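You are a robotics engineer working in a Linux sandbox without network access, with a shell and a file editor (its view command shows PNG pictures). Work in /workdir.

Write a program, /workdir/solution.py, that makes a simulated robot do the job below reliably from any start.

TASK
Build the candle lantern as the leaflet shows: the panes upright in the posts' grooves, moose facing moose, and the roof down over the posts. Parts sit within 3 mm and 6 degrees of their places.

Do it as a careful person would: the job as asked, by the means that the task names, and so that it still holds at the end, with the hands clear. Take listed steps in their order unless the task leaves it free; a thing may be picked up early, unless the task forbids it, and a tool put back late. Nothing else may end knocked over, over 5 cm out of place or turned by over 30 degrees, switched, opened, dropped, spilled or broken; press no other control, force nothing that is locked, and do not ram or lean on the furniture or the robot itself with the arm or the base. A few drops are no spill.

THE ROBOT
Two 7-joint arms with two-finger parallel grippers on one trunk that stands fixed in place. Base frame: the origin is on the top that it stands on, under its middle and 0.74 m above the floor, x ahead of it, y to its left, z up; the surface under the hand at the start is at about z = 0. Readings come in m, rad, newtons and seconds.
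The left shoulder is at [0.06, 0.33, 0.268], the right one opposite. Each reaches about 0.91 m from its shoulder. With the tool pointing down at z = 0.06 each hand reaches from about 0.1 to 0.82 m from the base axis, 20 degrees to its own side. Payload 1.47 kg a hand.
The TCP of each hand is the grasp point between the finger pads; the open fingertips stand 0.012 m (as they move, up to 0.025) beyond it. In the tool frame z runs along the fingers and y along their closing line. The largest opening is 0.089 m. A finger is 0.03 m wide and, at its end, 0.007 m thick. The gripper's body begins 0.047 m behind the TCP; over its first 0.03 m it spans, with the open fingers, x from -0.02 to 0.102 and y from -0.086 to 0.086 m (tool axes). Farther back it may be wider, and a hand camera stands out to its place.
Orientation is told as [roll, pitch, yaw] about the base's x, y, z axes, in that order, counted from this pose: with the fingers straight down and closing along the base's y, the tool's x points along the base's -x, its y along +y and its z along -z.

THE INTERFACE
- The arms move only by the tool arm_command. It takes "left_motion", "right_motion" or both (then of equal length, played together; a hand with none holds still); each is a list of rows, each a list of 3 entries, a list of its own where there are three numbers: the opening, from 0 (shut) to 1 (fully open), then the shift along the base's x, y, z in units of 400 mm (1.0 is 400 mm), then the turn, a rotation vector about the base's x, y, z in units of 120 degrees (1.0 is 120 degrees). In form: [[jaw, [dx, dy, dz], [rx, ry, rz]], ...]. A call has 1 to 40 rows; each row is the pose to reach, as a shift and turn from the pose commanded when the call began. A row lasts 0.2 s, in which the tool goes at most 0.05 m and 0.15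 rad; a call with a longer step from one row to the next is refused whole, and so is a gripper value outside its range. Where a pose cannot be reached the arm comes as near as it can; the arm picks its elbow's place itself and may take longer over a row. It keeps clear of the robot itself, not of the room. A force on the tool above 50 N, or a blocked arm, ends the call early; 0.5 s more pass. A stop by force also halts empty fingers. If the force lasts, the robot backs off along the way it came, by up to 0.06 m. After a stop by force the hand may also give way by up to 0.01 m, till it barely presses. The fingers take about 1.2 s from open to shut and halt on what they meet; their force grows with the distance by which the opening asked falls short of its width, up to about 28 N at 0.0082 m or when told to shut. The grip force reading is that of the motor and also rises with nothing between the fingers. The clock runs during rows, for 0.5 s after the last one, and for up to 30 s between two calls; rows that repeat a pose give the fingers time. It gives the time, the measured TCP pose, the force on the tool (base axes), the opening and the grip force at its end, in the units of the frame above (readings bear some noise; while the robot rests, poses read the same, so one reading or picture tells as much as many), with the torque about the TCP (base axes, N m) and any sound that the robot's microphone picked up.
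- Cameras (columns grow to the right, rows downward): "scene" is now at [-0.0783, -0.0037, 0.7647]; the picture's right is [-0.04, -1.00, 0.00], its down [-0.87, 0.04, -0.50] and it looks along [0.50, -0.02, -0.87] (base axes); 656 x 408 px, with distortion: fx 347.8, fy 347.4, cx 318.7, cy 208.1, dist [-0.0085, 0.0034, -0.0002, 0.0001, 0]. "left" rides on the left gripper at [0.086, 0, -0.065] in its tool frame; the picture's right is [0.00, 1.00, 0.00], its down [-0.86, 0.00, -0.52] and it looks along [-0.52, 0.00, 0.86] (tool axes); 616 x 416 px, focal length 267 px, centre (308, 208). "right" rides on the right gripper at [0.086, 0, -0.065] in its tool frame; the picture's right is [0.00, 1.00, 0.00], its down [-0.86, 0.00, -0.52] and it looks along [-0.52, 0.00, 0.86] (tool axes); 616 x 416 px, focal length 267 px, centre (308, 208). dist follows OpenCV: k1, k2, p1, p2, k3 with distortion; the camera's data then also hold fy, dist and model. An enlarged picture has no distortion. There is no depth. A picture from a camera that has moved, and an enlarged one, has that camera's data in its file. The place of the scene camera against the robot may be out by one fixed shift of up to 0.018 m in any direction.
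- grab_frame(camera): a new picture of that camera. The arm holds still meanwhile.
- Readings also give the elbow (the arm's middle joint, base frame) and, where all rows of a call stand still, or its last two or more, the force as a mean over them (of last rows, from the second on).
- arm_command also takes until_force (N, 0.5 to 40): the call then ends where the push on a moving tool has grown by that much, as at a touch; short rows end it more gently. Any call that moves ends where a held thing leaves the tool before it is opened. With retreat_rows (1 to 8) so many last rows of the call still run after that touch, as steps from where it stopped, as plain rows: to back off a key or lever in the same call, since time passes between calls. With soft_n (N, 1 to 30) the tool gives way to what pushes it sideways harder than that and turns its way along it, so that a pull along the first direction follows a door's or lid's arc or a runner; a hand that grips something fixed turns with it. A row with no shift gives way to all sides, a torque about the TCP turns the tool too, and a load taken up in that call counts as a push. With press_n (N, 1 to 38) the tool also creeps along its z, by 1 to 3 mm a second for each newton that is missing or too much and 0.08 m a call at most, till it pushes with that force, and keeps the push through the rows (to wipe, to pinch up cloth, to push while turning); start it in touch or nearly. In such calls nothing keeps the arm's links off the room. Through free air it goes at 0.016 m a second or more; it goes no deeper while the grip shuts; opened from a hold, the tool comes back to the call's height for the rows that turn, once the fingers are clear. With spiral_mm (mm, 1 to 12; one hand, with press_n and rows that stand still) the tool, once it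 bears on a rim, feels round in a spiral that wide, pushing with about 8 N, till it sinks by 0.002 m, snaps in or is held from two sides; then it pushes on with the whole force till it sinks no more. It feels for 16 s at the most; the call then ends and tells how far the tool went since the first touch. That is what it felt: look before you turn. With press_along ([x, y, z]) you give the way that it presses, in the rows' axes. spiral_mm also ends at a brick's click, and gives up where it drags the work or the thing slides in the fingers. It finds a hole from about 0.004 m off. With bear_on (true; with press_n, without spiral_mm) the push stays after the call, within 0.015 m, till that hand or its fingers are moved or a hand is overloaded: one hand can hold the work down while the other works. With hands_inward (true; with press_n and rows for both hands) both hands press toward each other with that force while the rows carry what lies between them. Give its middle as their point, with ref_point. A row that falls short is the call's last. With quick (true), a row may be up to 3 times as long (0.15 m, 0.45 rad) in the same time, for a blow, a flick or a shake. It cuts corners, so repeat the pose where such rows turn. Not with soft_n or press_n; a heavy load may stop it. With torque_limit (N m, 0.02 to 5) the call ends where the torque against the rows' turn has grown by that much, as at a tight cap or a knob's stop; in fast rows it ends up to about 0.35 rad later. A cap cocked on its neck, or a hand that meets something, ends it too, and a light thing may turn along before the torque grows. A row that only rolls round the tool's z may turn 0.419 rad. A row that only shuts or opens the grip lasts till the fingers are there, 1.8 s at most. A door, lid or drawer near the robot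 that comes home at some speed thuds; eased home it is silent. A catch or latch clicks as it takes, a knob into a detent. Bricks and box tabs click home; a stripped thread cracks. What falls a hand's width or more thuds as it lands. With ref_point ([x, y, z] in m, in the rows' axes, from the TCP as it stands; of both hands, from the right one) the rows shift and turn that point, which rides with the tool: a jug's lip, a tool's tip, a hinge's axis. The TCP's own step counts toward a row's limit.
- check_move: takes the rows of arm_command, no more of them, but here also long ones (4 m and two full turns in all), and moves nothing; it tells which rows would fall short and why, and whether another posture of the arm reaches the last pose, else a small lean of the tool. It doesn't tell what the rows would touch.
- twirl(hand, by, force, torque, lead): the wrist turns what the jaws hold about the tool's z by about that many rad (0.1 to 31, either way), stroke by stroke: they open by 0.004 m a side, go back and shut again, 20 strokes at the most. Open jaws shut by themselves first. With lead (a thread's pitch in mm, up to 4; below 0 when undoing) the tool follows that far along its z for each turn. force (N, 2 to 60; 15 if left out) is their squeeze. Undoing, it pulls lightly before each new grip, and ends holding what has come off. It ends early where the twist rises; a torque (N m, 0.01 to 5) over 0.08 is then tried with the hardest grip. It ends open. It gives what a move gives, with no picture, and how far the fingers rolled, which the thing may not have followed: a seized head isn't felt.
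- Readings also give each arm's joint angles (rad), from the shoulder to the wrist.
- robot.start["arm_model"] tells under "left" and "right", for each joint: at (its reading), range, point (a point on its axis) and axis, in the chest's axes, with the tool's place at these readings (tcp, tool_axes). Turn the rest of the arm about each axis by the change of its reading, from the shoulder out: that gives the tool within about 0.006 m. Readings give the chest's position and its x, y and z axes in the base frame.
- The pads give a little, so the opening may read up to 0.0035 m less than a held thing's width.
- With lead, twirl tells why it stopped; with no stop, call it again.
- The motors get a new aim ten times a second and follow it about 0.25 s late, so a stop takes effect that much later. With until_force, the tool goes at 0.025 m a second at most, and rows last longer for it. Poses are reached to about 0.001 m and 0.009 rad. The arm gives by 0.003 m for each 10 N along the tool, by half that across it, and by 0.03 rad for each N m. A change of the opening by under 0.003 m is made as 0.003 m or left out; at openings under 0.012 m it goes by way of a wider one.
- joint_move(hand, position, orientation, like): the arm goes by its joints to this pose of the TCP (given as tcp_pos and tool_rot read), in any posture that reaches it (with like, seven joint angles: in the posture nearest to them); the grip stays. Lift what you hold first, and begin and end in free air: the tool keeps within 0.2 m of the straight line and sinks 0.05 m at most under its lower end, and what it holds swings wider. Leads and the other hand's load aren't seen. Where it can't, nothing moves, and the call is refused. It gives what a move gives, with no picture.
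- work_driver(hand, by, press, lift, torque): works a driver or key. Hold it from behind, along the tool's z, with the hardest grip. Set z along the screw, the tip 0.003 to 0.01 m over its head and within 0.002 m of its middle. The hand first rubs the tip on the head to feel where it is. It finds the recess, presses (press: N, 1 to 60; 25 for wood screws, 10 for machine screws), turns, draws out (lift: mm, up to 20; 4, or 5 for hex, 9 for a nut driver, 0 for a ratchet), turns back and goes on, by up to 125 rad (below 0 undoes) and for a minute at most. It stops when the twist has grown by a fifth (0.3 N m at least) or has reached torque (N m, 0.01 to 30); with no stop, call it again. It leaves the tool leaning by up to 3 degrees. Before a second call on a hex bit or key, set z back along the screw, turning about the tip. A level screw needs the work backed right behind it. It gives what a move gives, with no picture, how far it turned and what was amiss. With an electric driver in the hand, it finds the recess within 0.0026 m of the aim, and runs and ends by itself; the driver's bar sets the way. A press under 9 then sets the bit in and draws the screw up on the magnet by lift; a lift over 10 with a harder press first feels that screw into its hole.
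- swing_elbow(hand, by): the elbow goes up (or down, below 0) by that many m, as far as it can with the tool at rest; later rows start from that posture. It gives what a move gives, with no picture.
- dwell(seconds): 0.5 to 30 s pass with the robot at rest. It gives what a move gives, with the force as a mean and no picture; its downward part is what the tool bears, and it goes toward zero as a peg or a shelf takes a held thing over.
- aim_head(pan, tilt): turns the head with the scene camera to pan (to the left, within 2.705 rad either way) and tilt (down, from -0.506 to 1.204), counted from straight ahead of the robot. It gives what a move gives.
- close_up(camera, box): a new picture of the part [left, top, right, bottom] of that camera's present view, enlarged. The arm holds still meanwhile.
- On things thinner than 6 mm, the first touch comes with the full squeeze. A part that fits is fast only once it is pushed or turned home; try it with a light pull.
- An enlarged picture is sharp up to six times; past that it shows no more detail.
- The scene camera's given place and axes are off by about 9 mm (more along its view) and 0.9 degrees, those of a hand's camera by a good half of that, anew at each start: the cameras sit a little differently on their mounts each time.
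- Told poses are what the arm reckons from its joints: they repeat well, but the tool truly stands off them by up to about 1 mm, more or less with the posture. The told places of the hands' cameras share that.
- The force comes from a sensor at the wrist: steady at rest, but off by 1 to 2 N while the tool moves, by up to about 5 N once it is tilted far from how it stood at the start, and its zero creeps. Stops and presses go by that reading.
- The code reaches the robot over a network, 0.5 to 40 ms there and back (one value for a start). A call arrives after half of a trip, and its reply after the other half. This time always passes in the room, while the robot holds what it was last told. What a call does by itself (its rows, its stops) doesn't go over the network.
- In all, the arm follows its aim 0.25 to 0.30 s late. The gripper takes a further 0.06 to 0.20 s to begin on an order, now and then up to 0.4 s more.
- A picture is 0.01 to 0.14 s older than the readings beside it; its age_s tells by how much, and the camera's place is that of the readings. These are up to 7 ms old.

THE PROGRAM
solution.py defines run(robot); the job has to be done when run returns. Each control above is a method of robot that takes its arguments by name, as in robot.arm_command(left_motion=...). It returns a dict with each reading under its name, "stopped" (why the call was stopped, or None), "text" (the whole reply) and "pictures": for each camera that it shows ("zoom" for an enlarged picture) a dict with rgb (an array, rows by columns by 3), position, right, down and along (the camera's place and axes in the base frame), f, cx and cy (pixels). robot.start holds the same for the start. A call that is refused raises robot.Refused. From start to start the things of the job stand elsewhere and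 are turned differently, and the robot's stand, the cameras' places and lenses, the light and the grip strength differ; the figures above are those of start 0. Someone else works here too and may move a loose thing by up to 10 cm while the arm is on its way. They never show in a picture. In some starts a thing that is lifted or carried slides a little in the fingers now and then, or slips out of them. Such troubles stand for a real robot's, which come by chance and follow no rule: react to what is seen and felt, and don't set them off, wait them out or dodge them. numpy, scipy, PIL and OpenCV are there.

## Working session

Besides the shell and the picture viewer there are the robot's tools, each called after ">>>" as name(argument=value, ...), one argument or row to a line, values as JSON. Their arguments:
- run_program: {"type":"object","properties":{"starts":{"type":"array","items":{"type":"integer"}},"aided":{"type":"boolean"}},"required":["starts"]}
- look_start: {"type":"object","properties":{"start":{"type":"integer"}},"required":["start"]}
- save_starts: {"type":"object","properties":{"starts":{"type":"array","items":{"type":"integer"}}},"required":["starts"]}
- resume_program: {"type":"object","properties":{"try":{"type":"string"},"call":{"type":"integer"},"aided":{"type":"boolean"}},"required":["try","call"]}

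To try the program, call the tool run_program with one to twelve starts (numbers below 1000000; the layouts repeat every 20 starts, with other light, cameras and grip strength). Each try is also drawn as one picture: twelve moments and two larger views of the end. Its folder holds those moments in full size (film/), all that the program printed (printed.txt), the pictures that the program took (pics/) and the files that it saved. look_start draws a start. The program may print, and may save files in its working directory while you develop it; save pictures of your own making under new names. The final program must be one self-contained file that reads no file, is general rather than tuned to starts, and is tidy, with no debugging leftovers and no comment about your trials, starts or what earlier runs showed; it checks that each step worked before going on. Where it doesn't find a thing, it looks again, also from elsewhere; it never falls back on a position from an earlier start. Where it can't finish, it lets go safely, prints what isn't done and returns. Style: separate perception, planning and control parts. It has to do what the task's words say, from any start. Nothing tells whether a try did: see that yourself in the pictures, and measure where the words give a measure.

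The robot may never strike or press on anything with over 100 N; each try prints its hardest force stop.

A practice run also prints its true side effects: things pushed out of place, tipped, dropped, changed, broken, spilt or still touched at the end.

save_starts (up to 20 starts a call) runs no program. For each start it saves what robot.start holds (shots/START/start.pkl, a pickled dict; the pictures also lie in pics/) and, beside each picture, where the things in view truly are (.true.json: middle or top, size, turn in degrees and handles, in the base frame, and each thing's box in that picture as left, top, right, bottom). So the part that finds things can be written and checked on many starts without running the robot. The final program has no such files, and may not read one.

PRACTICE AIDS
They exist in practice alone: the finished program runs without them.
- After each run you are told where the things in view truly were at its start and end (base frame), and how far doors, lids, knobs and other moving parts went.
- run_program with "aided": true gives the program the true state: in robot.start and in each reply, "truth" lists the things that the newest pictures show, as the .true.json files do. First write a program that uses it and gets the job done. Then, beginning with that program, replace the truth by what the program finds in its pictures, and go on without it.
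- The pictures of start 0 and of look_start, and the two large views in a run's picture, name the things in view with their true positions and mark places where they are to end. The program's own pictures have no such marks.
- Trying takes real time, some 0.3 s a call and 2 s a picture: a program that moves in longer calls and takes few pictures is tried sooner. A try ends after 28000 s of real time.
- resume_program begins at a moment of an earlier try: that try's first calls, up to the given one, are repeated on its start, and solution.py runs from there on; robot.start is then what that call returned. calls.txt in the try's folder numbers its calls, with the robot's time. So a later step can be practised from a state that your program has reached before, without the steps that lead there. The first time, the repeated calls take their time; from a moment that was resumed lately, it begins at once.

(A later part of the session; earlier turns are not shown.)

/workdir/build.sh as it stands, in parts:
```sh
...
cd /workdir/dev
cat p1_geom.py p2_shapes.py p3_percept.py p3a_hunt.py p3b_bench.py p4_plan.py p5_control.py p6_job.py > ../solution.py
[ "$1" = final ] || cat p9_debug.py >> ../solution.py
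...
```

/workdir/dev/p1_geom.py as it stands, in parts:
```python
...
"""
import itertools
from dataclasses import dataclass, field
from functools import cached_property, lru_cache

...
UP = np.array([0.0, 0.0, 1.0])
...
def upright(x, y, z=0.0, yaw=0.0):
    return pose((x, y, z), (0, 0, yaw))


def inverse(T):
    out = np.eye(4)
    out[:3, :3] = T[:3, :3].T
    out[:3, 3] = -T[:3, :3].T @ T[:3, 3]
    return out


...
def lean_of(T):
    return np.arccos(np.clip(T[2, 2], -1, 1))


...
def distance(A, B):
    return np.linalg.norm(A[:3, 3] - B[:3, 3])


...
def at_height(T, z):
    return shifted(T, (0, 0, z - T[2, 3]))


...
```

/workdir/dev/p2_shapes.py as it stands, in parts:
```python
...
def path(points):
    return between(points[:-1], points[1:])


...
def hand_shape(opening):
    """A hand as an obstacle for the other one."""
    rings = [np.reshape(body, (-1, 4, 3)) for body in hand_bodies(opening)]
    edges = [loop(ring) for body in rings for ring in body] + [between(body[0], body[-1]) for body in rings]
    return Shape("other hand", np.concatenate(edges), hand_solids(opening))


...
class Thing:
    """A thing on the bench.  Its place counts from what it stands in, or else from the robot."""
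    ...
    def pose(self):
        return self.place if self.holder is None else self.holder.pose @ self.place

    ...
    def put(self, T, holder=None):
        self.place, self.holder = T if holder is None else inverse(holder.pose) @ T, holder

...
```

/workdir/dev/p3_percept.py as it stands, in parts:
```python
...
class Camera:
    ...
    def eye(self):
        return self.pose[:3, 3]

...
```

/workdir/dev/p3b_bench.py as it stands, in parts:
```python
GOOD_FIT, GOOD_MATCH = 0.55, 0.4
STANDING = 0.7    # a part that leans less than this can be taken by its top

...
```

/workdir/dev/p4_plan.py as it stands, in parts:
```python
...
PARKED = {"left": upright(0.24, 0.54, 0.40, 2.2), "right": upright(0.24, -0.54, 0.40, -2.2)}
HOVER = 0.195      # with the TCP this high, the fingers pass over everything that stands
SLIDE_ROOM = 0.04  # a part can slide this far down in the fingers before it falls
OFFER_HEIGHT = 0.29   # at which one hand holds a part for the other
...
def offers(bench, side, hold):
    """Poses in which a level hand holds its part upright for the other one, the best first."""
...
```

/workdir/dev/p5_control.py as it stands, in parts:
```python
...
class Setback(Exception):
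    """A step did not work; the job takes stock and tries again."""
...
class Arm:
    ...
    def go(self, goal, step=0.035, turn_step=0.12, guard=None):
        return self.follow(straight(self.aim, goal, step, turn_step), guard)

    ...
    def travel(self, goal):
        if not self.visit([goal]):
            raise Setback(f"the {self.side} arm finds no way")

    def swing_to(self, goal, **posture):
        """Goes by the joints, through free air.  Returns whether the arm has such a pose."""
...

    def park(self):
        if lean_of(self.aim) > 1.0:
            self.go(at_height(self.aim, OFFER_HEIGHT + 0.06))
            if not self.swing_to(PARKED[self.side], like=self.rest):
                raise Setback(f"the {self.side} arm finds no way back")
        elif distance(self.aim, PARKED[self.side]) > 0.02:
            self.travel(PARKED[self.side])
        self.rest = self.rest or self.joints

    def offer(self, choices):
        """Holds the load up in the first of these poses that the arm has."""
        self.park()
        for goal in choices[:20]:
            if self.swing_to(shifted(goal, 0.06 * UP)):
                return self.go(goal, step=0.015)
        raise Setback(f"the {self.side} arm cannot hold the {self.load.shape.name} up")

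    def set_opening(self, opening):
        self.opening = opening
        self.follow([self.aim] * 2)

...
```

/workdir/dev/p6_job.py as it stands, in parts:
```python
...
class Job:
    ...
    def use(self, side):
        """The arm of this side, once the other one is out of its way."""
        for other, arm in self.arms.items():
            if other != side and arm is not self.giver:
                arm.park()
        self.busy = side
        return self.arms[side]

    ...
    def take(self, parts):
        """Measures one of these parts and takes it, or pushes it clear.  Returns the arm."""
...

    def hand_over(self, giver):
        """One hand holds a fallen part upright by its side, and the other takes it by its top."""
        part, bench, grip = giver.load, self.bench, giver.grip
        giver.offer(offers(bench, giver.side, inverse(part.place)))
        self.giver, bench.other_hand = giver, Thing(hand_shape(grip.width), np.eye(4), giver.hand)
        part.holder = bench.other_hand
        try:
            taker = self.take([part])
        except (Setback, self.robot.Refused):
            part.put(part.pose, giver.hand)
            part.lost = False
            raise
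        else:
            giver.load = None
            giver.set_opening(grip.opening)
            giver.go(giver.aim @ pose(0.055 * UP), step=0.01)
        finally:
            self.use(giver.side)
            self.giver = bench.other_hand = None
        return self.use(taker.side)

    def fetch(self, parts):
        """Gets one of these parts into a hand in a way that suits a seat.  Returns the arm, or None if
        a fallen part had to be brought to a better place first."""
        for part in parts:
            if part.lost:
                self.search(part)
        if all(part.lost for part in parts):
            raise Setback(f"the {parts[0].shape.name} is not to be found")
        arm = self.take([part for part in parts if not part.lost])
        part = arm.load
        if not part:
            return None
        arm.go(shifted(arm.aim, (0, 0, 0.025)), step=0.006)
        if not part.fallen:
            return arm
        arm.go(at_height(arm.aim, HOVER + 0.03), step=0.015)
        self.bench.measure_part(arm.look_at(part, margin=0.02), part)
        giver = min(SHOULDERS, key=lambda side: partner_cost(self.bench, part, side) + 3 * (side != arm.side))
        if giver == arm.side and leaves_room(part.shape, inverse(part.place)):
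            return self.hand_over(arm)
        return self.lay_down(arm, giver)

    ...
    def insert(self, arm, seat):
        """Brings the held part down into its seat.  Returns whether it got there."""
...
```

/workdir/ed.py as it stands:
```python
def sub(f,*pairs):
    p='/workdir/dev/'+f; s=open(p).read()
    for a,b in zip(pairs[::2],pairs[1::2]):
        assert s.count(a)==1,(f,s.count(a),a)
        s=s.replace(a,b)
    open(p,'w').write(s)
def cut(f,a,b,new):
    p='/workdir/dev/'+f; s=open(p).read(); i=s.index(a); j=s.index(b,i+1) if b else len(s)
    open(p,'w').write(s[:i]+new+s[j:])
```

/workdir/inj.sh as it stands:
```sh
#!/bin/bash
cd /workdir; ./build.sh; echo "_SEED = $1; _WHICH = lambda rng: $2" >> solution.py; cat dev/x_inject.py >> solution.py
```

```bash
cd /workdir && cat dev/p3_percept.py
```

```text
# ======================================================================================
# Perception: things are spotted by their colours, then measured by their edges
# ======================================================================================

BENCH_LOW, BENCH_HIGH = np.array([0.0, -0.46]), np.array([0.64, 0.46])
DIRECTIONS = 8


@dataclass
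class Camera:
    """A pinhole camera.  The axes of its pose are the picture's right, down and along."""
    pose: np.ndarray
    f: float
    centre: np.ndarray
    size: np.ndarray

    @classmethod
    def of_picture(cls, picture):
        axes = np.array([picture["right"], picture["down"], picture["along"]]).T
        T = pose(picture["position"], Rotation.from_matrix(axes).as_rotvec())
        return cls(T, picture["f"], np.array([picture["cx"], picture["cy"]]) - 0.5,
                   np.array(picture["rgb"].shape[1::-1]))

    def at(self, T):
        return Camera(T, self.f, self.centre, self.size)

    @property
    def eye(self):
        return self.pose[:3, 3]

    def pixels(self, points):
        return self.flatten(apply(inverse(self.pose), points))

    def flatten(self, local):
        return self.centre + self.f * local[..., :2] / np.maximum(local[..., 2:], 0.005)

    def shows(self, pixels, border=0):
        return ((pixels >= border) & (pixels <= self.size - 1 - border)).all(axis=-1)

    def box_round(self, points):
        """The box, of the picture's proportions, that holds these points."""
        pixels = np.clip(self.pixels(points) + 0.5, 0, self.size)
        low, high = pixels.min(axis=0), pixels.max(axis=0)
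        half = self.size / 2 * np.clip(((high - low) / self.size).max(), 1 / 6, 1)
        middle = np.clip((low + high) / 2, half, self.size - half)
        return np.r_[np.maximum(middle - half, 0), np.minimum(middle + half, self.size)].tolist()


def ramp(values, zero, one):
    return np.clip((values - zero) / (one - zero), 0, 1)


def read_at(image, pixels):
    """The image's values at these pixels (rows, columns, 2); 0 outside."""
    pixels = np.clip(pixels, -9, 9999).astype(np.float32)
    return cv2.remap(image, pixels[..., 0], pixels[..., 1], cv2.INTER_LINEAR)


class View:
    """A picture with its camera, and the pose of the hand that carried the camera."""

    def __init__(self, rgb, camera, hand=None, opening=0.0):
        self.rgb, self.camera, self.hand = rgb.astype(np.float32), camera, hand
        self.opening = opening
        self.fingers = [] if hand is None else [solid.at(hand) for solid in hand_solids(opening)[:2]]
        self.widened = {}

    @cached_property
    def colours(self):
        """How much each pixel has of each colour, with the bench top as the white balance."""
        logs = np.log(cv2.GaussianBlur(self.rgb, (0, 0), 0.8) + 4)
        red, warm = logs[..., 0] - logs[..., 1], logs[..., 1] - logs[..., 2]
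        light = logs[..., :2].mean(axis=-1)
        bench = self.camera.pixels(patch(0.24, 0, 0.4, count=80) + (0.28, 0, 0))
        bench = bench[self.camera.shows(bench)].astype(int)
        at = (bench[:, 1], bench[:, 0]) if len(bench) > 50 else ...
        red, warm = red - np.median(red[at]) + 0.30, warm - np.median(warm[at]) + 0.27
        light = light - np.median(light[at])
        maps = {
            "yellow": ramp(warm, 0.6, 0.85) * ramp(red, 0.33, 0.25) * ramp(red, 0.0, 0.07),
            "orange": ramp(warm, 0.62, 0.8) * ramp(red, 0.27, 0.35) * ramp(red - warm, -0.15, -0.3),
            "green": ramp(red, 0.14, 0.04) * ramp(warm, 0.2, 0.32),
            "copper": (ramp(red, 0.39, 0.48) * ramp(red - warm, -0.4, -0.25)
                       * ramp(light, -0.75, -0.5)),
            "dark": ramp(light, -0.25, -0.6),
            "brown": ramp(light, -0.15, -0.45) * ramp(red, 0.32, 0.42),
            "pale": (ramp(warm, 0.33, 0.43) * ramp(warm, 0.85, 0.7) * ramp(red, 0.45, 0.38)
                     * ramp(red, 0.15, 0.22) * ramp(light, -0.35, -0.1)),
            "white": ramp(np.abs(red) + np.abs(warm), 0.32, 0.2) * ramp(light, -0.1, 0.1),
            "wax": ramp(warm - red, 0.33, 0.45) * ramp(red, 0.42, 0.34) * ramp(red, 0.0, 0.1),
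            "amber": ramp(warm, 0.33, 0.7) * ramp(red, 0.18, 0.28) * ramp(warm - red, 0.0, 0.15),
            "leaf": np.maximum(ramp(warm - red, 0.25, 0.4) * ramp(red, 0.32, 0.24), ramp(red, 0.14, 0.04) * ramp(warm, 0.1, 0.2)),
            "ink": np.maximum(ramp(light, -0.4, -0.7), ramp(red + warm, 0.4, 0.25) * ramp(light, 0.1, -0.1)),
            "walnut": ramp(light, -0.05, -0.5) * ramp(red, 0.05, 0.2),
        }
        maps["print"] = np.maximum(maps["orange"], maps["green"])
        maps["redness"] = red
        return {name: values.astype(np.float32) for name, values in maps.items()}

    def covered_by(self, things, margin):
        """1 for the pixels in or near the outlines of these things and of the fingers, else 0."""
        covered, bodies = np.zeros(self.rgb.shape[:2], np.float32), [thing.points() for thing in things]
        if self.hand is not None:
            bodies += [apply(self.hand, body) for body in hand_bodies(self.opening)[:2]]
        for body in bodies:
            ahead = body[apply(inverse(self.camera.pose), body)[:, 2] > 0.02]
            if len(ahead):
                cv2.fillConvexPoly(covered, cv2.convexHull(self.camera.pixels(ahead).astype(np.int32)), 1)
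        return cv2.dilate(covered, np.ones((2 * int(margin) + 1,) * 2))

    @cached_property
    def edge_maps(self):
        """For each direction, how surely an edge that faces that way runs through each pixel."""
        logs = cv2.GaussianBlur(np.log(self.rgb + 12), (0, 0), 1.0)
        across, down = (cv2.Sobel(logs, -1, *order) / 8 for order in ((1, 0), (0, 1)))
        xx, yy, xy = ((a * b).sum(axis=-1) for a, b in ((across,) * 2, (down,) * 2, (across, down)))
        faint = max(0.015, 3 * np.sqrt(np.median(xx + yy)))
        maps = []
        for twice in np.arange(DIRECTIONS) * 2 * np.pi / DIRECTIONS:
            strength = np.sqrt(np.maximum((xx - yy) * np.cos(twice) + 2 * xy * np.sin(twice), 0))
            maps.append((strength / (strength + faint)).astype(np.float32))
        return maps

    def edges_within(self, reach):
        """The edge maps, with each edge spread this many pixels to its sides."""
        reach = int(round(reach))
        if reach not in self.widened:
            disc = cv2.getStructuringElement(cv2.MORPH_ELLIPSE, (2 * reach + 1,) * 2)
            self.widened[reach] = np.array([cv2.GaussianBlur(cv2.dilate(m, disc), (0, 0), 0.5 + reach / 2)
                                            for m in self.edge_maps])
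        return self.widened[reach]

    def nearest_edges(self, pixels, normals, reach):
        """How far along its normal each pixel is from an edge, and whether there is one."""
        steps = np.arange(-reach - 3, reach + 3.01, 0.5)
        tangents = normals[:, ::-1] * (1, -1)
        line = pixels[:, None] + steps[:, None] * normals[:, None]
        profile = np.mean([read_at(self.rgb, line + k * tangents[:, None]) for k in range(-3, 4)], axis=0)
        profile /= profile.mean(axis=1, keepdims=True) + 12
        slope = 2 * np.linalg.norm(ndimage.gaussian_filter1d(profile, 1.6, axis=1, order=1), axis=2)
        before, here, after = slope[:, :-2], slope[:, 1:-1], slope[:, 2:]
        steps = steps[1:-1]
        faint = max(0.012, 2.5 * np.percentile(slope, 25))
        peaks = (here > before) & (here >= after) & (here > faint) & (np.abs(steps) <= reach)
        best = np.argmax(peaks * here * np.exp(-(steps / reach) ** 2), axis=1)
        before, here, after, found = (a[np.arange(len(best)), best] for a in (before, here, after, peaks))
        fraction = 0.5 * (before - after) / np.minimum(before - 2 * here + after, -1e-9)
        return steps[best] + 0.5 * np.clip(fraction, -0.5, 0.5), found


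def spot(view, shape, low, high, yaws=None, count=4):
    """The likeliest places of an upright shape within a part of the bench, by colour."""
    cell = 0.003
    if yaws is None:
        yaws = np.arange(0, shape.period, 0.08) if shape.period else [0.0]
    rim = int(max(np.hypot(*points[:, :2].T).max() for _, _, points in shape.colours) / cell) + 2
    nx, ny = ((np.asarray(high) - low) / cell).astype(int) + 1
    xs, ys = np.meshgrid(low[0] + cell * np.arange(-rim, nx + rim),
                         low[1] + cell * np.arange(-rim, ny + rim), indexing="ij")
    layers = {}
    scores = np.zeros((len(yaws), nx, ny), np.float32)
    for colour, weight, points in shape.colours:
        for point in points:
            key = colour, round(point[2], 3)
            if key not in layers:
                plane = np.stack([xs, ys, np.full_like(xs, point[2])], axis=-1)
                layers[key] = read_at(view.colours[colour], view.camera.pixels(plane))
            turned = complex(*point[:2]) * np.exp(1j * np.asarray(yaws)) / cell
            for score, i, j in zip(scores, rim + np.rint(turned.real).astype(int),
                                   rim + np.rint(turned.imag).astype(int)):
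                score += weight / len(points) * layers[key][i:i + nx, j:j + ny]
    best = scores.max(axis=0) / sum(weight for _, weight, _ in shape.colours if weight > 0)
    places = []
    for _ in range(count):
        i, j = np.unravel_index(best.argmax(), best.shape)
        yaw = yaws[scores[:, i, j].argmax()]
        places.append((float(best[i, j]), upright(low[0] + cell * i, low[1] + cell * j, 0, yaw)))
        best[max(0, i - 8):i + 9, max(0, j - 8):j + 9] = -9
    return places


def visible_edges(camera, shape, T, blockers, most=320):
    """Points on the shape's edges that the camera sees, in its own frame, with their normals in
    the picture."""
    eye = apply(inverse(T), camera.eye)
    lines = shape.outline(eye)
    ends = camera.pixels(apply(T, lines))
    lengths = np.minimum(np.linalg.norm(ends[:, 1] - ends[:, 0], axis=1), 900)
    counts = np.where(lengths > 2.5, np.ceil(lengths / 7), 0).astype(int)
    which = np.repeat(np.arange(len(lines)), counts)
    share = (np.arange(len(which)) - np.repeat(np.cumsum(counts) - counts, counts) + 0.5) / counts[which]
    points = lines[which, 0] + share[:, None] * (lines[which, 1] - lines[which, 0])
    normals = unit(ends[which, 1] - ends[which, 0])[:, ::-1] * (1, -1)
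    seen = camera.shows(camera.pixels(apply(T, points)), border=7)
    for solid in shape.solids:
        seen[seen] = ~solid.hides(eye, points[seen], -0.00005)
    for solid in blockers:
        seen[seen] = ~solid.hides(camera.eye, apply(T, points[seen]), 0.0005)
    kept = np.flatnonzero(seen)
    if len(kept) > most:
        kept = kept[np.linspace(0, len(kept) - 1, most).astype(int)]
    return points[kept], normals[kept]


@dataclass
class Fit:
    pose: np.ndarray
    support: float   # the share of the visible edges that were found where the pose puts them


class EdgeFit:
    """Lays a shape's edges on those of a picture.

    The pose may differ from the guess by `spread`: three shifts and three turns in the axes of
    `frame`, which is the guess itself unless given.
    """

    def __init__(self, view, shape, guess, spread, blockers=(), frame=None):
        self.view, self.shape, self.blockers = view, shape, blockers
        self.spread = np.asarray(spread, float)
        self.free = np.flatnonzero(self.spread)
        self.frame = guess if frame is None else frame
        self.inner = inverse(self.frame) @ guess

    def pose_at(self, x):
        return self.frame @ pose(x[:3], x[3:]) @ self.inner

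    def edges_at(self, x, most=320):
        return visible_edges(self.view.camera, self.shape, self.pose_at(x), self.blockers, most)

    @cached_property
    def expected(self):
        """How many edge points are in sight at the guess."""
        return len(self.edges_at(np.zeros(6))[0])

    def pixels_at(self, trials, points):
        """The points' pixels under each of many trial poses."""
        to_camera = inverse(self.view.camera.pose) @ self.frame
        turns = to_camera[:3, :3] @ Rotation.from_rotvec(trials[:, 3:]).as_matrix()
        local = apply(self.inner, points) @ turns.transpose(0, 2, 1)
        return self.view.camera.flatten(local + apply(to_camera, trials[:, :3])[:, None])

    def slopes_at(self, x, points, normals):
        """The points' pixels, and how fast each free number moves them along their normals."""
        pixels = self.pixels_at(x + np.vstack([np.zeros(6), 1e-5 * np.eye(6)[self.free]]), points)
        return pixels[0], ((pixels[1:] - pixels[0]) * normals).sum(axis=-1).T / 1e-5

    def shares(self, slopes):
        """Each point's say in the fit.  A few short edges may be all that fix the pose one way."""
        moves = slopes * self.spread[self.free]
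        leverage = (moves @ np.linalg.inv(moves.T @ moves + len(moves) * np.eye(len(self.free))) * moves).sum(axis=1)
        return 0.4 / len(moves) + 0.6 * leverage / leverage.sum()

    def scores(self, trials, points, normals, reach, shares=None):
        maps = self.view.edges_within(reach)
        facing = np.rint(np.arctan2(normals[:, 1], normals[:, 0]) / np.pi * DIRECTIONS).astype(int)
        out = []
        for batch in np.array_split(trials, len(trials) // 2000 + 1):
            pixels = np.rint(self.pixels_at(batch, points)).astype(int)
            inside = np.clip(pixels, 0, self.view.camera.size - 1)
            strength = maps[facing % DIRECTIONS, inside[..., 1], inside[..., 0]]
            out.append(np.average(np.where((inside == pixels).all(axis=-1), strength, 0.3), 1, shares))
        return np.concatenate(out)

    def search(self):
        """The few best poses of a grid over the spread, followed into ever finer grids."""
        points, normals = self.edges_at(np.zeros(6), most=150)
        if len(points) < 8:
            return []
        per_pixel = np.zeros(6)
        slopes = self.slopes_at(np.zeros(6), points, normals)[1]
        per_pixel[self.free] = 1 / np.maximum(np.percentile(np.abs(slopes), 97, axis=0), 1e-6)
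        extent = self.spread / np.maximum(per_pixel, 1e-12)
        pitch = 3.0
        while np.prod(2 * np.floor(extent / pitch + 0.5) + 1) > 16000:
            pitch *= 1.15
        axes = [np.arange(-n, n + 1) for n in np.floor(extent / pitch + 0.5)]
        trials = np.array(list(itertools.product(*axes))) * pitch * per_pixel
        while True:
            order = np.argsort(-self.scores(trials, points, normals, pitch / 2, self.shares(slopes)))
            leaders = trials[order[:1]]
            for trial in trials[order[1:400]]:
                apart = np.abs(leaders - trial)[:, self.free] / per_pixel[self.free]
                if len(leaders) < 10 and apart.max(axis=1).min() > 1.2 * max(pitch, 3):
                    leaders = np.vstack([leaders, trial])
            if pitch < 2:
                return leaders[:4]
            pitch /= 2
            around = np.array(list(itertools.product(*[(-1, 0, 1) if e > pitch else (0,) for e in extent])))
            trials = (leaders[:, None] + around * pitch * per_pixel).reshape(-1, 6)

    def refine(self, x):
        """Least squares on the distances to the nearest edges, held loosely to the guess."""
        x, prior = x.copy(), 2 / self.spread[self.free]
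        for reach in (3.0, 2.0, 1.5):
            points, normals = self.edges_at(x)
            if len(points) < 8:
                return Fit(self.pose_at(x), 0.0)
            pixels, slopes = self.slopes_at(x, points, normals)
            offsets, found = self.view.nearest_edges(pixels, normals, reach)
            step = np.zeros(len(self.free))
            for _ in range(5):
                weights = found / (1 + ((offsets - slopes @ step) / (0.35 * reach)) ** 2) / 2
                step = np.linalg.solve(slopes.T @ (weights[:, None] * slopes) + np.diag(prior ** 2),
                                       slopes.T @ (weights * offsets) - prior ** 2 * x[self.free])
            x[self.free] += step
        agreeing = self.shares(slopes) @ (found & (np.abs(offsets - slopes @ step) < 1.2))
        return Fit(self.pose_at(x), agreeing * min(1.0, len(points) / (0.9 * self.expected)))

    def best(self):
        fits = [self.refine(x) for x in self.search()] or [Fit(self.pose_at(np.zeros(6)), 0.0)]
        return max(fits, key=lambda fit: fit.support)


def on_bench(shift, turn):
    """The spread of a thing that stands upright at a known height."""
    return shift, shift, 0, 0, 0, turn


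def line_of_sight(camera, point):
    """A frame at the point whose z points at the camera and whose x points right in the picture."""
    z = unit(camera.eye - point)
    x = unit(np.cross(z, np.cross(camera.pose[:3, 0], z)))
    T = pose(point)
    T[:3, :3] = np.array([x, np.cross(z, x), z]).T
    return T


def base_in_camera(view, guess, shift, depth, blockers):
    """The base's pose in the camera's frame, fitted without trust in the camera's place."""
    frame = line_of_sight(view.camera, apply(guess, (0, 0, BASE_TOP)))
    fit = EdgeFit(view, BASE, guess, (shift, shift, depth, 0.03, 0.03, 0.06), blockers, frame).best()
    return Fit(inverse(view.camera.pose) @ fit.pose, fit.support)


def edge_strength(view, edges, shape, T, blockers):
    """How clearly these edges of the shape show; not a number where they are out of sight."""
    fit = EdgeFit(view, Shape("detail", edges, shape.solids), T, np.zeros(6), blockers)
    points, normals = fit.edges_at(np.zeros(6))
    return fit.scores(np.zeros((1, 6)), points, normals, 1)[0] if len(points) else np.nan


def fallen_part(view, shape, guess, blockers):
    """The pose of a part that may lie any way, also end for end."""
    if shape in PANES:
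        ways, spread = [guess], (0.005, 0.003, 0.005, 0.05, 0.08, 0.05)
    else:
        ways = [guess, guess @ pose(2 * shape.middle, (np.pi, 0, 0))]
        spread = (0.005, 0.005, shape.middle[2] / 4, 0.12, 0.12, shape.period / 2)
    fits = [EdgeFit(view, shape, T, spread, blockers, T @ pose(shape.middle)).best() for T in ways]
    return fits[0] if len(fits) == 1 else max(fits, key=lambda fit: fit.support + np.nan_to_num(
        edge_strength(view, shape.telltale, shape, fit.pose, blockers) - 0.4))


def groove_turn(view, T, blockers):
    """The pose of a post turned so that its grooves face +x and +y, and how clear that is."""
    strengths = [edge_strength(view, groove_edges()[:3], PLAIN_POST, T @ turn, blockers) for turn in quarter_turns()]
    pairs = np.array(strengths) + np.roll(strengths, -1)
    if np.isnan(pairs).any():
        return T, 0.0
    order = np.argsort(-pairs)
    return T @ quarter_turns()[order[0]], float(pairs[order[0]] - pairs[order[1]])


def felt_pane(guess, touches):
    """The pose of a pane whose foot touched at these two points, all in the hand's frame, and
    whether it was level."""
    first, second = apply(inverse(guess), touches)
    swing = np.arctan((first[2] - second[2]) / (second[0] - first[0]))
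    level = abs(swing) < 0.025
    pinch = pose(apply(inverse(guess), (0, 0, -0.015)))
    swung = guess if level else guess @ pinch @ pose(turn=(0, swing, 0)) @ inverse(pinch)
    return swung @ pose((0, 0, apply(inverse(swung), touches)[:, 2].mean())), level


def held_pane(view, guess):
    """The pose of a pane in the fingers, whose foot has been felt.  The camera sees only its end, a
    plain strip.  The strip's sides tell the pane's plane, its lower corner the pane's place in it."""
    fit = EdgeFit(view, PANE_END, guess, (0, 0.0015, 0, 0.012, 0, 0.02), view.fingers, view.hand).best()
    heights = np.arange(0.55 * PANE_HEIGHT, -0.05, -0.0001)
    lines = apply(fit.pose, [[(-PANE_HALF, y, z) for z in heights] for y in (-0.0007, 0, 0.0007)])
    pixels = view.camera.pixels(lines)
    run = np.cumsum(np.r_[0, np.linalg.norm(np.diff(pixels[1], axis=0), axis=1)])
    even = np.searchsorted(run, np.arange(0, run[-1], 0.5))
    even = even[view.camera.shows(pixels[1, even], border=1)]
    profile = np.log(read_at(cv2.GaussianBlur(view.rgb, (0, 0), 0.7), pixels[:, even]).mean(axis=0) + 12)
    change = 2 * np.linalg.norm(ndimage.gaussian_filter1d(profile, 2.5, axis=0, order=1), axis=1)
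    before = np.maximum.accumulate(np.r_[[0.006] * 12, change[:-12]])
    end = heights[even[np.argmax(np.minimum(change, 0.1) + 0.01 * change - 2 * before)]]
    eye = apply(inverse(fit.pose), view.camera.eye)
    shift = end * (eye[0] + PANE_HALF) / (end - eye[2])
    return Fit(fit.pose @ pose((shift, 0, 0)), fit.support if abs(shift) < 0.008 else 0.0)


def held_part(view, shape, guess):
    """The pose of a part in the fingers, where it may have slid."""
    if shape in PANES:
        return held_pane(view, guess)
    frame = upright(*view.hand[:3, 3], yaw_of(view.hand))
    as_gripped = EdgeFit(view, shape, guess, (0.002, 0.0015, 0.002, 0.012, 0.012, 0.02), view.fingers, frame).best()
    slid = EdgeFit(view, shape, shifted(guess, (0, 0, -0.013)), (0.006, 0.0015, 0.022, 0.012, 0.1, 0.02),
                   view.fingers, frame).best()
    return slid if slid.support > as_gripped.support + 0.06 else as_gripped


def mooseness(view, T):
    """Above 0 where the pane's sky is the moose pane's orange, below 0 where it is green."""
    sky = view.camera.pixels(apply(T, SLOTTED_PANE.colours[0][2]))
    return float(np.median(read_at(view.colours["redness"], sky[None]))) - 0.28


def calibrate_mount(sightings, mount):
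    """The camera's pose on the hand that best explains the base as seen from several hand poses.

    Each sighting is the hand's pose and the base's pose in the camera's frame.  Returns the mount,
    the base's pose, and how far each sighting disagrees.
    """
    marks = np.vstack([square(POST_SPACING, BASE_TOP), square(BASE_HALF, BASE_TOP)])
    first = sightings[0][0] @ mount @ sightings[0][1]

    def unpack(x):
        return mount @ pose(x[:3], x[3:6]), upright(*(first[:2, 3] + x[6:8]), 0, yaw_of(first) + x[8])

    def errors(x):
        camera, base = unpack(x)
        out = []
        for hand, seen in sightings:
            expected, measured = apply(inverse(hand @ camera) @ base, marks), apply(seen, marks)
            out.append((unit(expected) - unit(measured)) * np.linalg.norm(measured, axis=1, keepdims=True))
        return np.array(out)

    def residuals(x):
        return np.r_[errors(x).ravel() / (0.5 * MM), x[:3] / (6 * MM), x[3:6] / 0.012]

    x = least_squares(residuals, np.zeros(9), x_scale=0.001, loss="soft_l1").x
    return *unpack(x), np.linalg.norm(errors(x), axis=2).mean(axis=1)
```

```bash
cd /workdir && cp -r dev dev_bak_026 && python3 - <<'E'
import sys; sys.path.insert(0,'/workdir')
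from ed import *
sub('p4_plan.py', '''HOVER = 0.195 ''', '''WAITING = {"left": upright(0.40, 0.32, 0.48, -2.2), "right": upright(0.40, -0.32, 0.48, 2.2)}
HOVER = 0.195 ''')
sub('p5_control.py', '''    def park(self):
        if lean_of(self.aim) > 1.0:
            self.go(at_height(self.aim, OFFER_HEIGHT + 0.06))
            if not self.swing_to(PARKED[self.side], like=self.rest):
                raise Setback(f"the {self.side} arm finds no way back")
        elif distance(self.aim, PARKED[self.side]) > 0.02:
            self.travel(PARKED[self.side])
''', '''    def park(self):
        """Gets out of the way; with a load, it stays over the bench."""
        goal = (WAITING if self.load else PARKED)[self.side]
        if lean_of(self.aim) > 1.0:
            self.go(at_height(self.aim, OFFER_HEIGHT + 0.06))
            if not self.swing_to(goal, like=self.rest):
                raise Setback(f"the {self.side} arm finds no way back")
        elif distance(self.aim, goal) > 0.02:
            self.travel(goal)
''')
sub('p3b_bench.py', 'STANDING = 0.7 ', 'STANDING = 0.25')
E
grep -n "STANDING" dev/p*.py; ./lg 026_start7 'Setback|search|TRUTH' 60 | head -60
```

```text
dev/p3b_bench.py:4:STANDING = 0.25   # a part that leans less than this can be taken by its top
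dev/p3b_bench.py:144:        if shape is PLAIN_POST and lean_of(fit.pose) < STANDING:
dev/p4_plan.py:204:    if part.shape not in PANES and lean_of(part.pose) > STANDING and not part.held:
 106 c63 searched False True [338.96 -47.69 18.92] lean 93
 109 c63 TRUTH search pillar candle [338. -46. 18.] tilt 90 yaw 44.0 | err [0.96 -1.69 0.92] lean 93
 129 c70 TRUTH side pillar candle [338. -46. 18.] tilt 90 yaw 44.0 | err [0.39 -1.72 0.92] lean 87
 407 c211 searched False True [325.36 384.46 12.02] lean 89
 411 c211 TRUTH search grooved post [326. 387. 10.] tilt 90 yaw 67.0 | err [-0.64 -2.54 2.02] lean 89
 427 c218 TRUTH side grooved post [326. 387. 10.] tilt 90 yaw 67.0 | err [-0.58 -0.78 2.72] lean 91
 493 c241 TRUTH side grooved post [340. -1. 10.] tilt 90 yaw 180.0 | err [-0.4 0.28 0.38] lean 90
 532 c263 searched False True [340.37 2.67 12.21] lean 91
 535 c263 TRUTH search grooved post [342. 2. 10.] tilt 90 yaw -180.0 | err [-1.63 0.67 2.21] lean 91
 554 c270 TRUTH side grooved post [342. 2. 10.] tilt 90 yaw -180.0 | err [-0.89 -0.16 0.99] lean 90
 984 c443 searched False True [324.04 -262.5 26.57] lean 90
 989 c443 TRUTH search pine pane [324. -263. 26.] tilt 90 yaw -73.0 | err [0.04 0.5 0.57] lean 90
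1001 c450 TRUTH side pine pane [324. -263. 26.] tilt 90 yaw -73.0 | err [-0.8 0.08 -2.13] lean 91
1050 c473 TRUTH side pine pane [460. -318. 2.] tilt 90 yaw 0.0 | err [-1.23 0.86 -2.9 ] lean 90
1101 c501 searched False True [286.76 193.73 2.97] lean 89
1104 c501 TRUTH search pine pane [288. 194. 2.] tilt 90 yaw -114.0 | err [-1.24 -0.27 0.97] lean 89
1115 c508 TRUTH side pine pane [288. 194. 2.] tilt 90 yaw -114.0 | err [-2.44 0.11 -2.36] lean 90
1332 c569 searched True False [282.3 -284.21 61.93] lean 3
1514 c622 searched True False [282.3 -284.21 61.93] lean 3
1717 c675 searched True False [282.3 -284.21 61.93] lean 3
1918 c728 searched True False [282.3 -284.21 61.93] lean 3
2107 c781 searched True False [282.3 -284.21 61.93] lean 3
```

```bash
cd /workdir && python3 - <<'E'
import sys; sys.path.insert(0,'/workdir')
from ed import *
cut('p6_job.py', '    def hand_over(self, giver):', '    def fetch(self, parts):', '''    def hand_over(self, giver):
        """One hand holds a fallen part upright by its side, and the other takes it by its top."""
        part, bench, grip = giver.load, self.bench, giver.grip
        giver.offer(offers(bench, giver.side, inverse(part.place)))
        self.giver, bench.other_hand = giver, Thing(hand_shape(grip.width), np.eye(4), giver.hand)
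        part.holder = bench.other_hand
        try:
            taker = self.take([part])
            giver.load = None
            giver.set_opening(grip.opening)
            giver.go(giver.aim @ pose(0.055 * UP), step=0.01)
            taker.park()
        finally:
            self.giver = None
            if giver.load:
                part.put(part.pose, giver.hand)
                part.lost = False
        return self.use(taker.side)

''')
E
grep -n "other_hand" dev/p*.py
```

```text
dev/p3b_bench.py:13:        self.base = self.leaflet = self.other_hand = None
dev/p3b_bench.py:17:        known = self.fixtures + [self.base, self.leaflet, self.other_hand] + self.racks + self.parts
dev/p4_plan.py:197:                costs[key] = cost_of(side, put, HANDLING[part.shape].opening, bench.things(but=[part, bench.other_hand]))
dev/p6_job.py:239:        self.giver, bench.other_hand = giver, Thing(hand_shape(grip.width), np.eye(4), giver.hand)
dev/p6_job.py:240:        part.holder = bench.other_hand
```

```bash
cd /workdir && python3 - <<'E'
import sys; sys.path.insert(0,'/workdir')
from ed import *
cut('p6_job.py', '    def hand_over(self, giver):', '    def fetch(self, parts):', '''    @contextmanager
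    def serving(self, giver):
        """Makes an arm stand still as a holder and an obstacle, till the other arm has left it."""
        self.giver = giver
        self.bench.other_hand = Thing(hand_shape(giver.grip.width), np.eye(4), giver.hand)
        try:
            yield self.bench.other_hand
        finally:
            try:
                self.use(giver.side)
            finally:
                self.giver = self.bench.other_hand = None

    def hand_over(self, giver):
        """One hand holds a fallen part upright by its side, and the other takes it by its top."""
        part = giver.load
        giver.offer(offers(self.bench, giver.side, inverse(part.place)))
        with self.serving(giver) as part.holder:
            try:
                taker = self.take([part])
            except (Setback, self.robot.Refused):
                part.put(part.pose, giver.hand)
                part.lost = False
                raise
            giver.load = None
            giver.set_opening(giver.grip.opening)
            giver.go(giver.aim @ pose(0.055 * UP), step=0.01)
        return self.use(taker.side)

''')
sub('p1_geom.py', 'import itertools\n', 'import itertools\nfrom contextlib import contextmanager\n')
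E
./inj.sh 5 "[0, int(rng.integers(1,5)), int(rng.integers(5,9)), 9]"; tail -5 solution.py | cut -c1-150; cat dev/p9_debug.py | head -90
```

```text
def _hunt2(b, views, part):
    s, T = _hunt(b, views, part); _log('hunt', len(views), 's%.2f' % s, apply(T, part.shape.middle) * 1e3, 'lean %.0f' % np.degrees(lean_of(T)))
    _pickle.dump(dict(views=[dict(rgb=v.rgb.astype(np.uint8), cam=(v.camera.pose, v.camera.f, v.camera.centre, v.camera.size), hand=v.hand, opening=v.
    return s, T
Bench.hunt = _hunt2


# ---------------- DEBUG (dev only) ----------------
import re as _re, time as _time, pickle as _pickle, sys as _sys
np.set_printoptions(suppress=True, precision=2, linewidth=200)
_LOG = open('log.txt', 'w'); _N = [0]; _T0 = _time.time(); _TRUTH = {}; _CALLS = [0]
def _log(*a): print('%4.0f c%d' % (_time.time() - _T0, _CALLS[0]), *a, file=_LOG, flush=True)
def _p(T): return '%s y%.1f r%s' % ((T[:3, 3] * 1e3).round(1), np.degrees(yaw_of(T)), (np.array([-T[1, 2], T[0, 2]]) * 1e3).round(0))
_best = EdgeFit.best
def _best2(self):
    f = _best(self); v = self.view
    if not hasattr(v, 'number'): v.number = _N[0]; _N[0] += 1; v.drawn = v.rgb.astype(np.uint8).copy(); v.lines = 0
    P, N = visible_edges(v.camera, self.shape, f.pose, self.blockers, 2000)
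    if len(P):
        uv = v.camera.pixels(apply(f.pose, P)); found = v.nearest_edges(uv, N, 1.5)[1]
        for (a, b), ok in zip(np.rint(uv).astype(int), found): v.drawn[b, a] = (0, 255, 255) if ok else (0, 0, 255)
    v.lines += 1
    cv2.putText(v.drawn, '%d %s %.2f' % (v.number, self.shape.name, f.support), (4, 13 * v.lines), 0, .4, (255, 255, 255), 1)
    cv2.imwrite('v%03d.png' % v.number, v.drawn[..., ::-1])
    d = inverse(self.frame) @ f.pose @ inverse(self.inner)
    _log('   fit v%d %s s%.2f n%d' % (v.number, self.shape.name, f.support, len(P)), _p(f.pose), 'd', (d[:3, 3] * 1e3).round(1), (Rotation.from_matrix(d[:3, :3]).as_rotvec() * 1e3).round(0))
    _pickle.dump(dict(rgb=v.rgb.astype(np.uint8), cam=(v.camera.pose, v.camera.f, v.camera.centre, v.camera.size), hand=v.hand, opening=v.opening, name=self.shape.name, guess=self.frame @ self.inner, frame=self.frame, spread=self.spread, pose=f.pose,
        blockers=[(s.normals, s.offsets) for s in self.blockers]), open('v%03d_%d.pkl' % (v.number, v.lines), 'wb')) if v.lines < 4 else None
    return f
EdgeFit.best = _best2
class _Spy:
    def __init__(s, r): s.r = r; s.start = r.start; s.Refused = r.Refused
    def __getattr__(s, n):
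        def call(**k):
            try: r = getattr(s.r, n)(**k)
            except s.r.Refused as e:
                _log('REFUSED', n, e); raise
            _CALLS[0] += 1
            if n == 'close_up' and 'truth' in r:
                for arm in _JOB[0].arms.values():
                    if arm.load:
                        ts = [t for t in r['truth'] if np.linalg.norm(np.array(t['centre']) - arm.hand.pose[:3, 3]) < 0.085]
                        for t in ts: _log('   TRUE in hand', t['name'], apply(inverse(arm.hand.pose), t['centre']) * 1e3, 'tilt', t.get('tilt'), 'yaw', round(np.degrees(wrap(np.radians(t['yaw']) - yaw_of(arm.hand.pose)))))
            if n == 'arm_command':
                for h in ('left', 'right'):
                    if h + '_motion' in k:
                        _log(' ', h[0], len(k[h + '_motion']), 'g%s' % k['until_force'] if 'until_force' in k else '', 't%.1f' % r['t'], (np.array(r[h + '_tcp_pos']) * 1e3).round(1), r[h + '_tool_rot'], 'F', r[h + '_force'], 'w', r[h + '_grip_width'], 'e%.2f' % r[h + '_elbow'][2], ('STOP ' + str(r['stopped']) + ' || ' + ('' if 'as much as was asked' in r['stopped'] else r['text'][:600].replace('\n', ' '))) if r['stopped'] else '', 'SHORT' if 'short' in r['text'] else '')
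                for l in r['text'].split('\n'):
                    if 'sound' in l or 'heard' in l or 'short' in l: _log('    TEXT', l[:300])
            elif n == 'check_move':
                if 'fall short' in r['text']: _log('  check', _re.sub(r'row [0-9, ]+ ', '', r['text'][:400].replace('\n', ' '))[:200])
            elif n not in ('close_up', 'grab_frame'): _log(' ', n, r.get('stopped'))
            return r
        return call
def _trace(cls, name):
    f = getattr(cls, name)
    def g(*a, **k):
        name == 'choose' or _log(name.upper(), *[x.side if isinstance(x, Arm) else x.shape.name if isinstance(x, Thing) else '' for x in a[1:]])
        try: r = f(*a, **k)
        except Setback as e:
            if not hasattr(e, 'told'): e.told = 1; _log('SETBACK', e)
            raise
        if name == 'calibrate': d = inverse(CAMERA_MOUNT) @ a[1].mount; _log('mount', d[:3, 3] * 1e3, Rotation.from_matrix(d[:3, :3]).as_rotvec() * 1e3, _p(a[0].bench.base.pose))
        if name == 'choose' and r: _log('plan %.2f' % r.cost, r.side, 'PUSH/LAY' if r.grip is None else 'SIDE w%.3f' % r.grip.width if r.seat is None else '', *[_p(h) for h in r.hands])
        if name == 'search': _log('searched', a[1].lost, a[1].fallen, a[1].middle * 1e3, 'lean %.0f' % np.degrees(lean_of(a[1].pose)))
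        if name in ('measure_load', 'feel_pane'): _log('grip', _p(a[1].load.place))
        if name == 'insert': _log('inserted', r, _p(inverse(a[0].bench.base.pose) @ a[1].load.pose) if a[1].load else '')
        return r
    setattr(cls, name, g)
for _n, _f in list(vars(Job).items()):
    if callable(_f) and _n not in ('__init__', 'use', 'next_parts', 'run', 'measure_seat', 'is_seated', 'holder', 'missing', 'work', 'pick_by_side', 'overview', 'plan_taking', 'look_over'): _trace(Job, _n)
_cal = calibrate_mount
def calibrate_mount(*a):
    r = _cal(*a); _log('   errors', r[2] * 1e3); return r
_JOB = []; _init = Job.__init__
def _init2(s, r): _JOB.append(s); _init(s, r)
Job.__init__ = _init2
_SNAP = True
def _snapshot(robot):
    job = _JOB[0]
    if not job.next_parts(): return
    v = job.head.look_at_bench()
    _pickle.dump(dict(rgb=v.rgb.astype(np.uint8), cam=(v.camera.pose, v.camera.f, v.camera.centre, v.camera.size), things=[(t.shape.name, t.pose) for t in job.bench.things()]), open('end.pkl', 'wb'))
_run = run
def run(robot):
    _run(_Spy(robot))
    if _SNAP: _snapshot(robot)
    print('real %.0fs, %d calls' % (_time.time() - _T0, _CALLS[0]))
```

```bash
cd /workdir && python3 - <<'E'
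import sys; sys.path.insert(0,'/workdir')
from ed import *
sub('p6_job.py', '''        with self.serving(giver) as part.holder:
            try:
''', '''        with self.serving(giver):
            part.holder = self.bench.other_hand
            try:
''')
sub('p6_job.py', "            yield self.bench.other_hand\n", "            yield\n")
E
./inj.sh 5 "[0, int(rng.integers(1,5)), int(rng.integers(5,9)), 9]"
```

```text
(no output)
```

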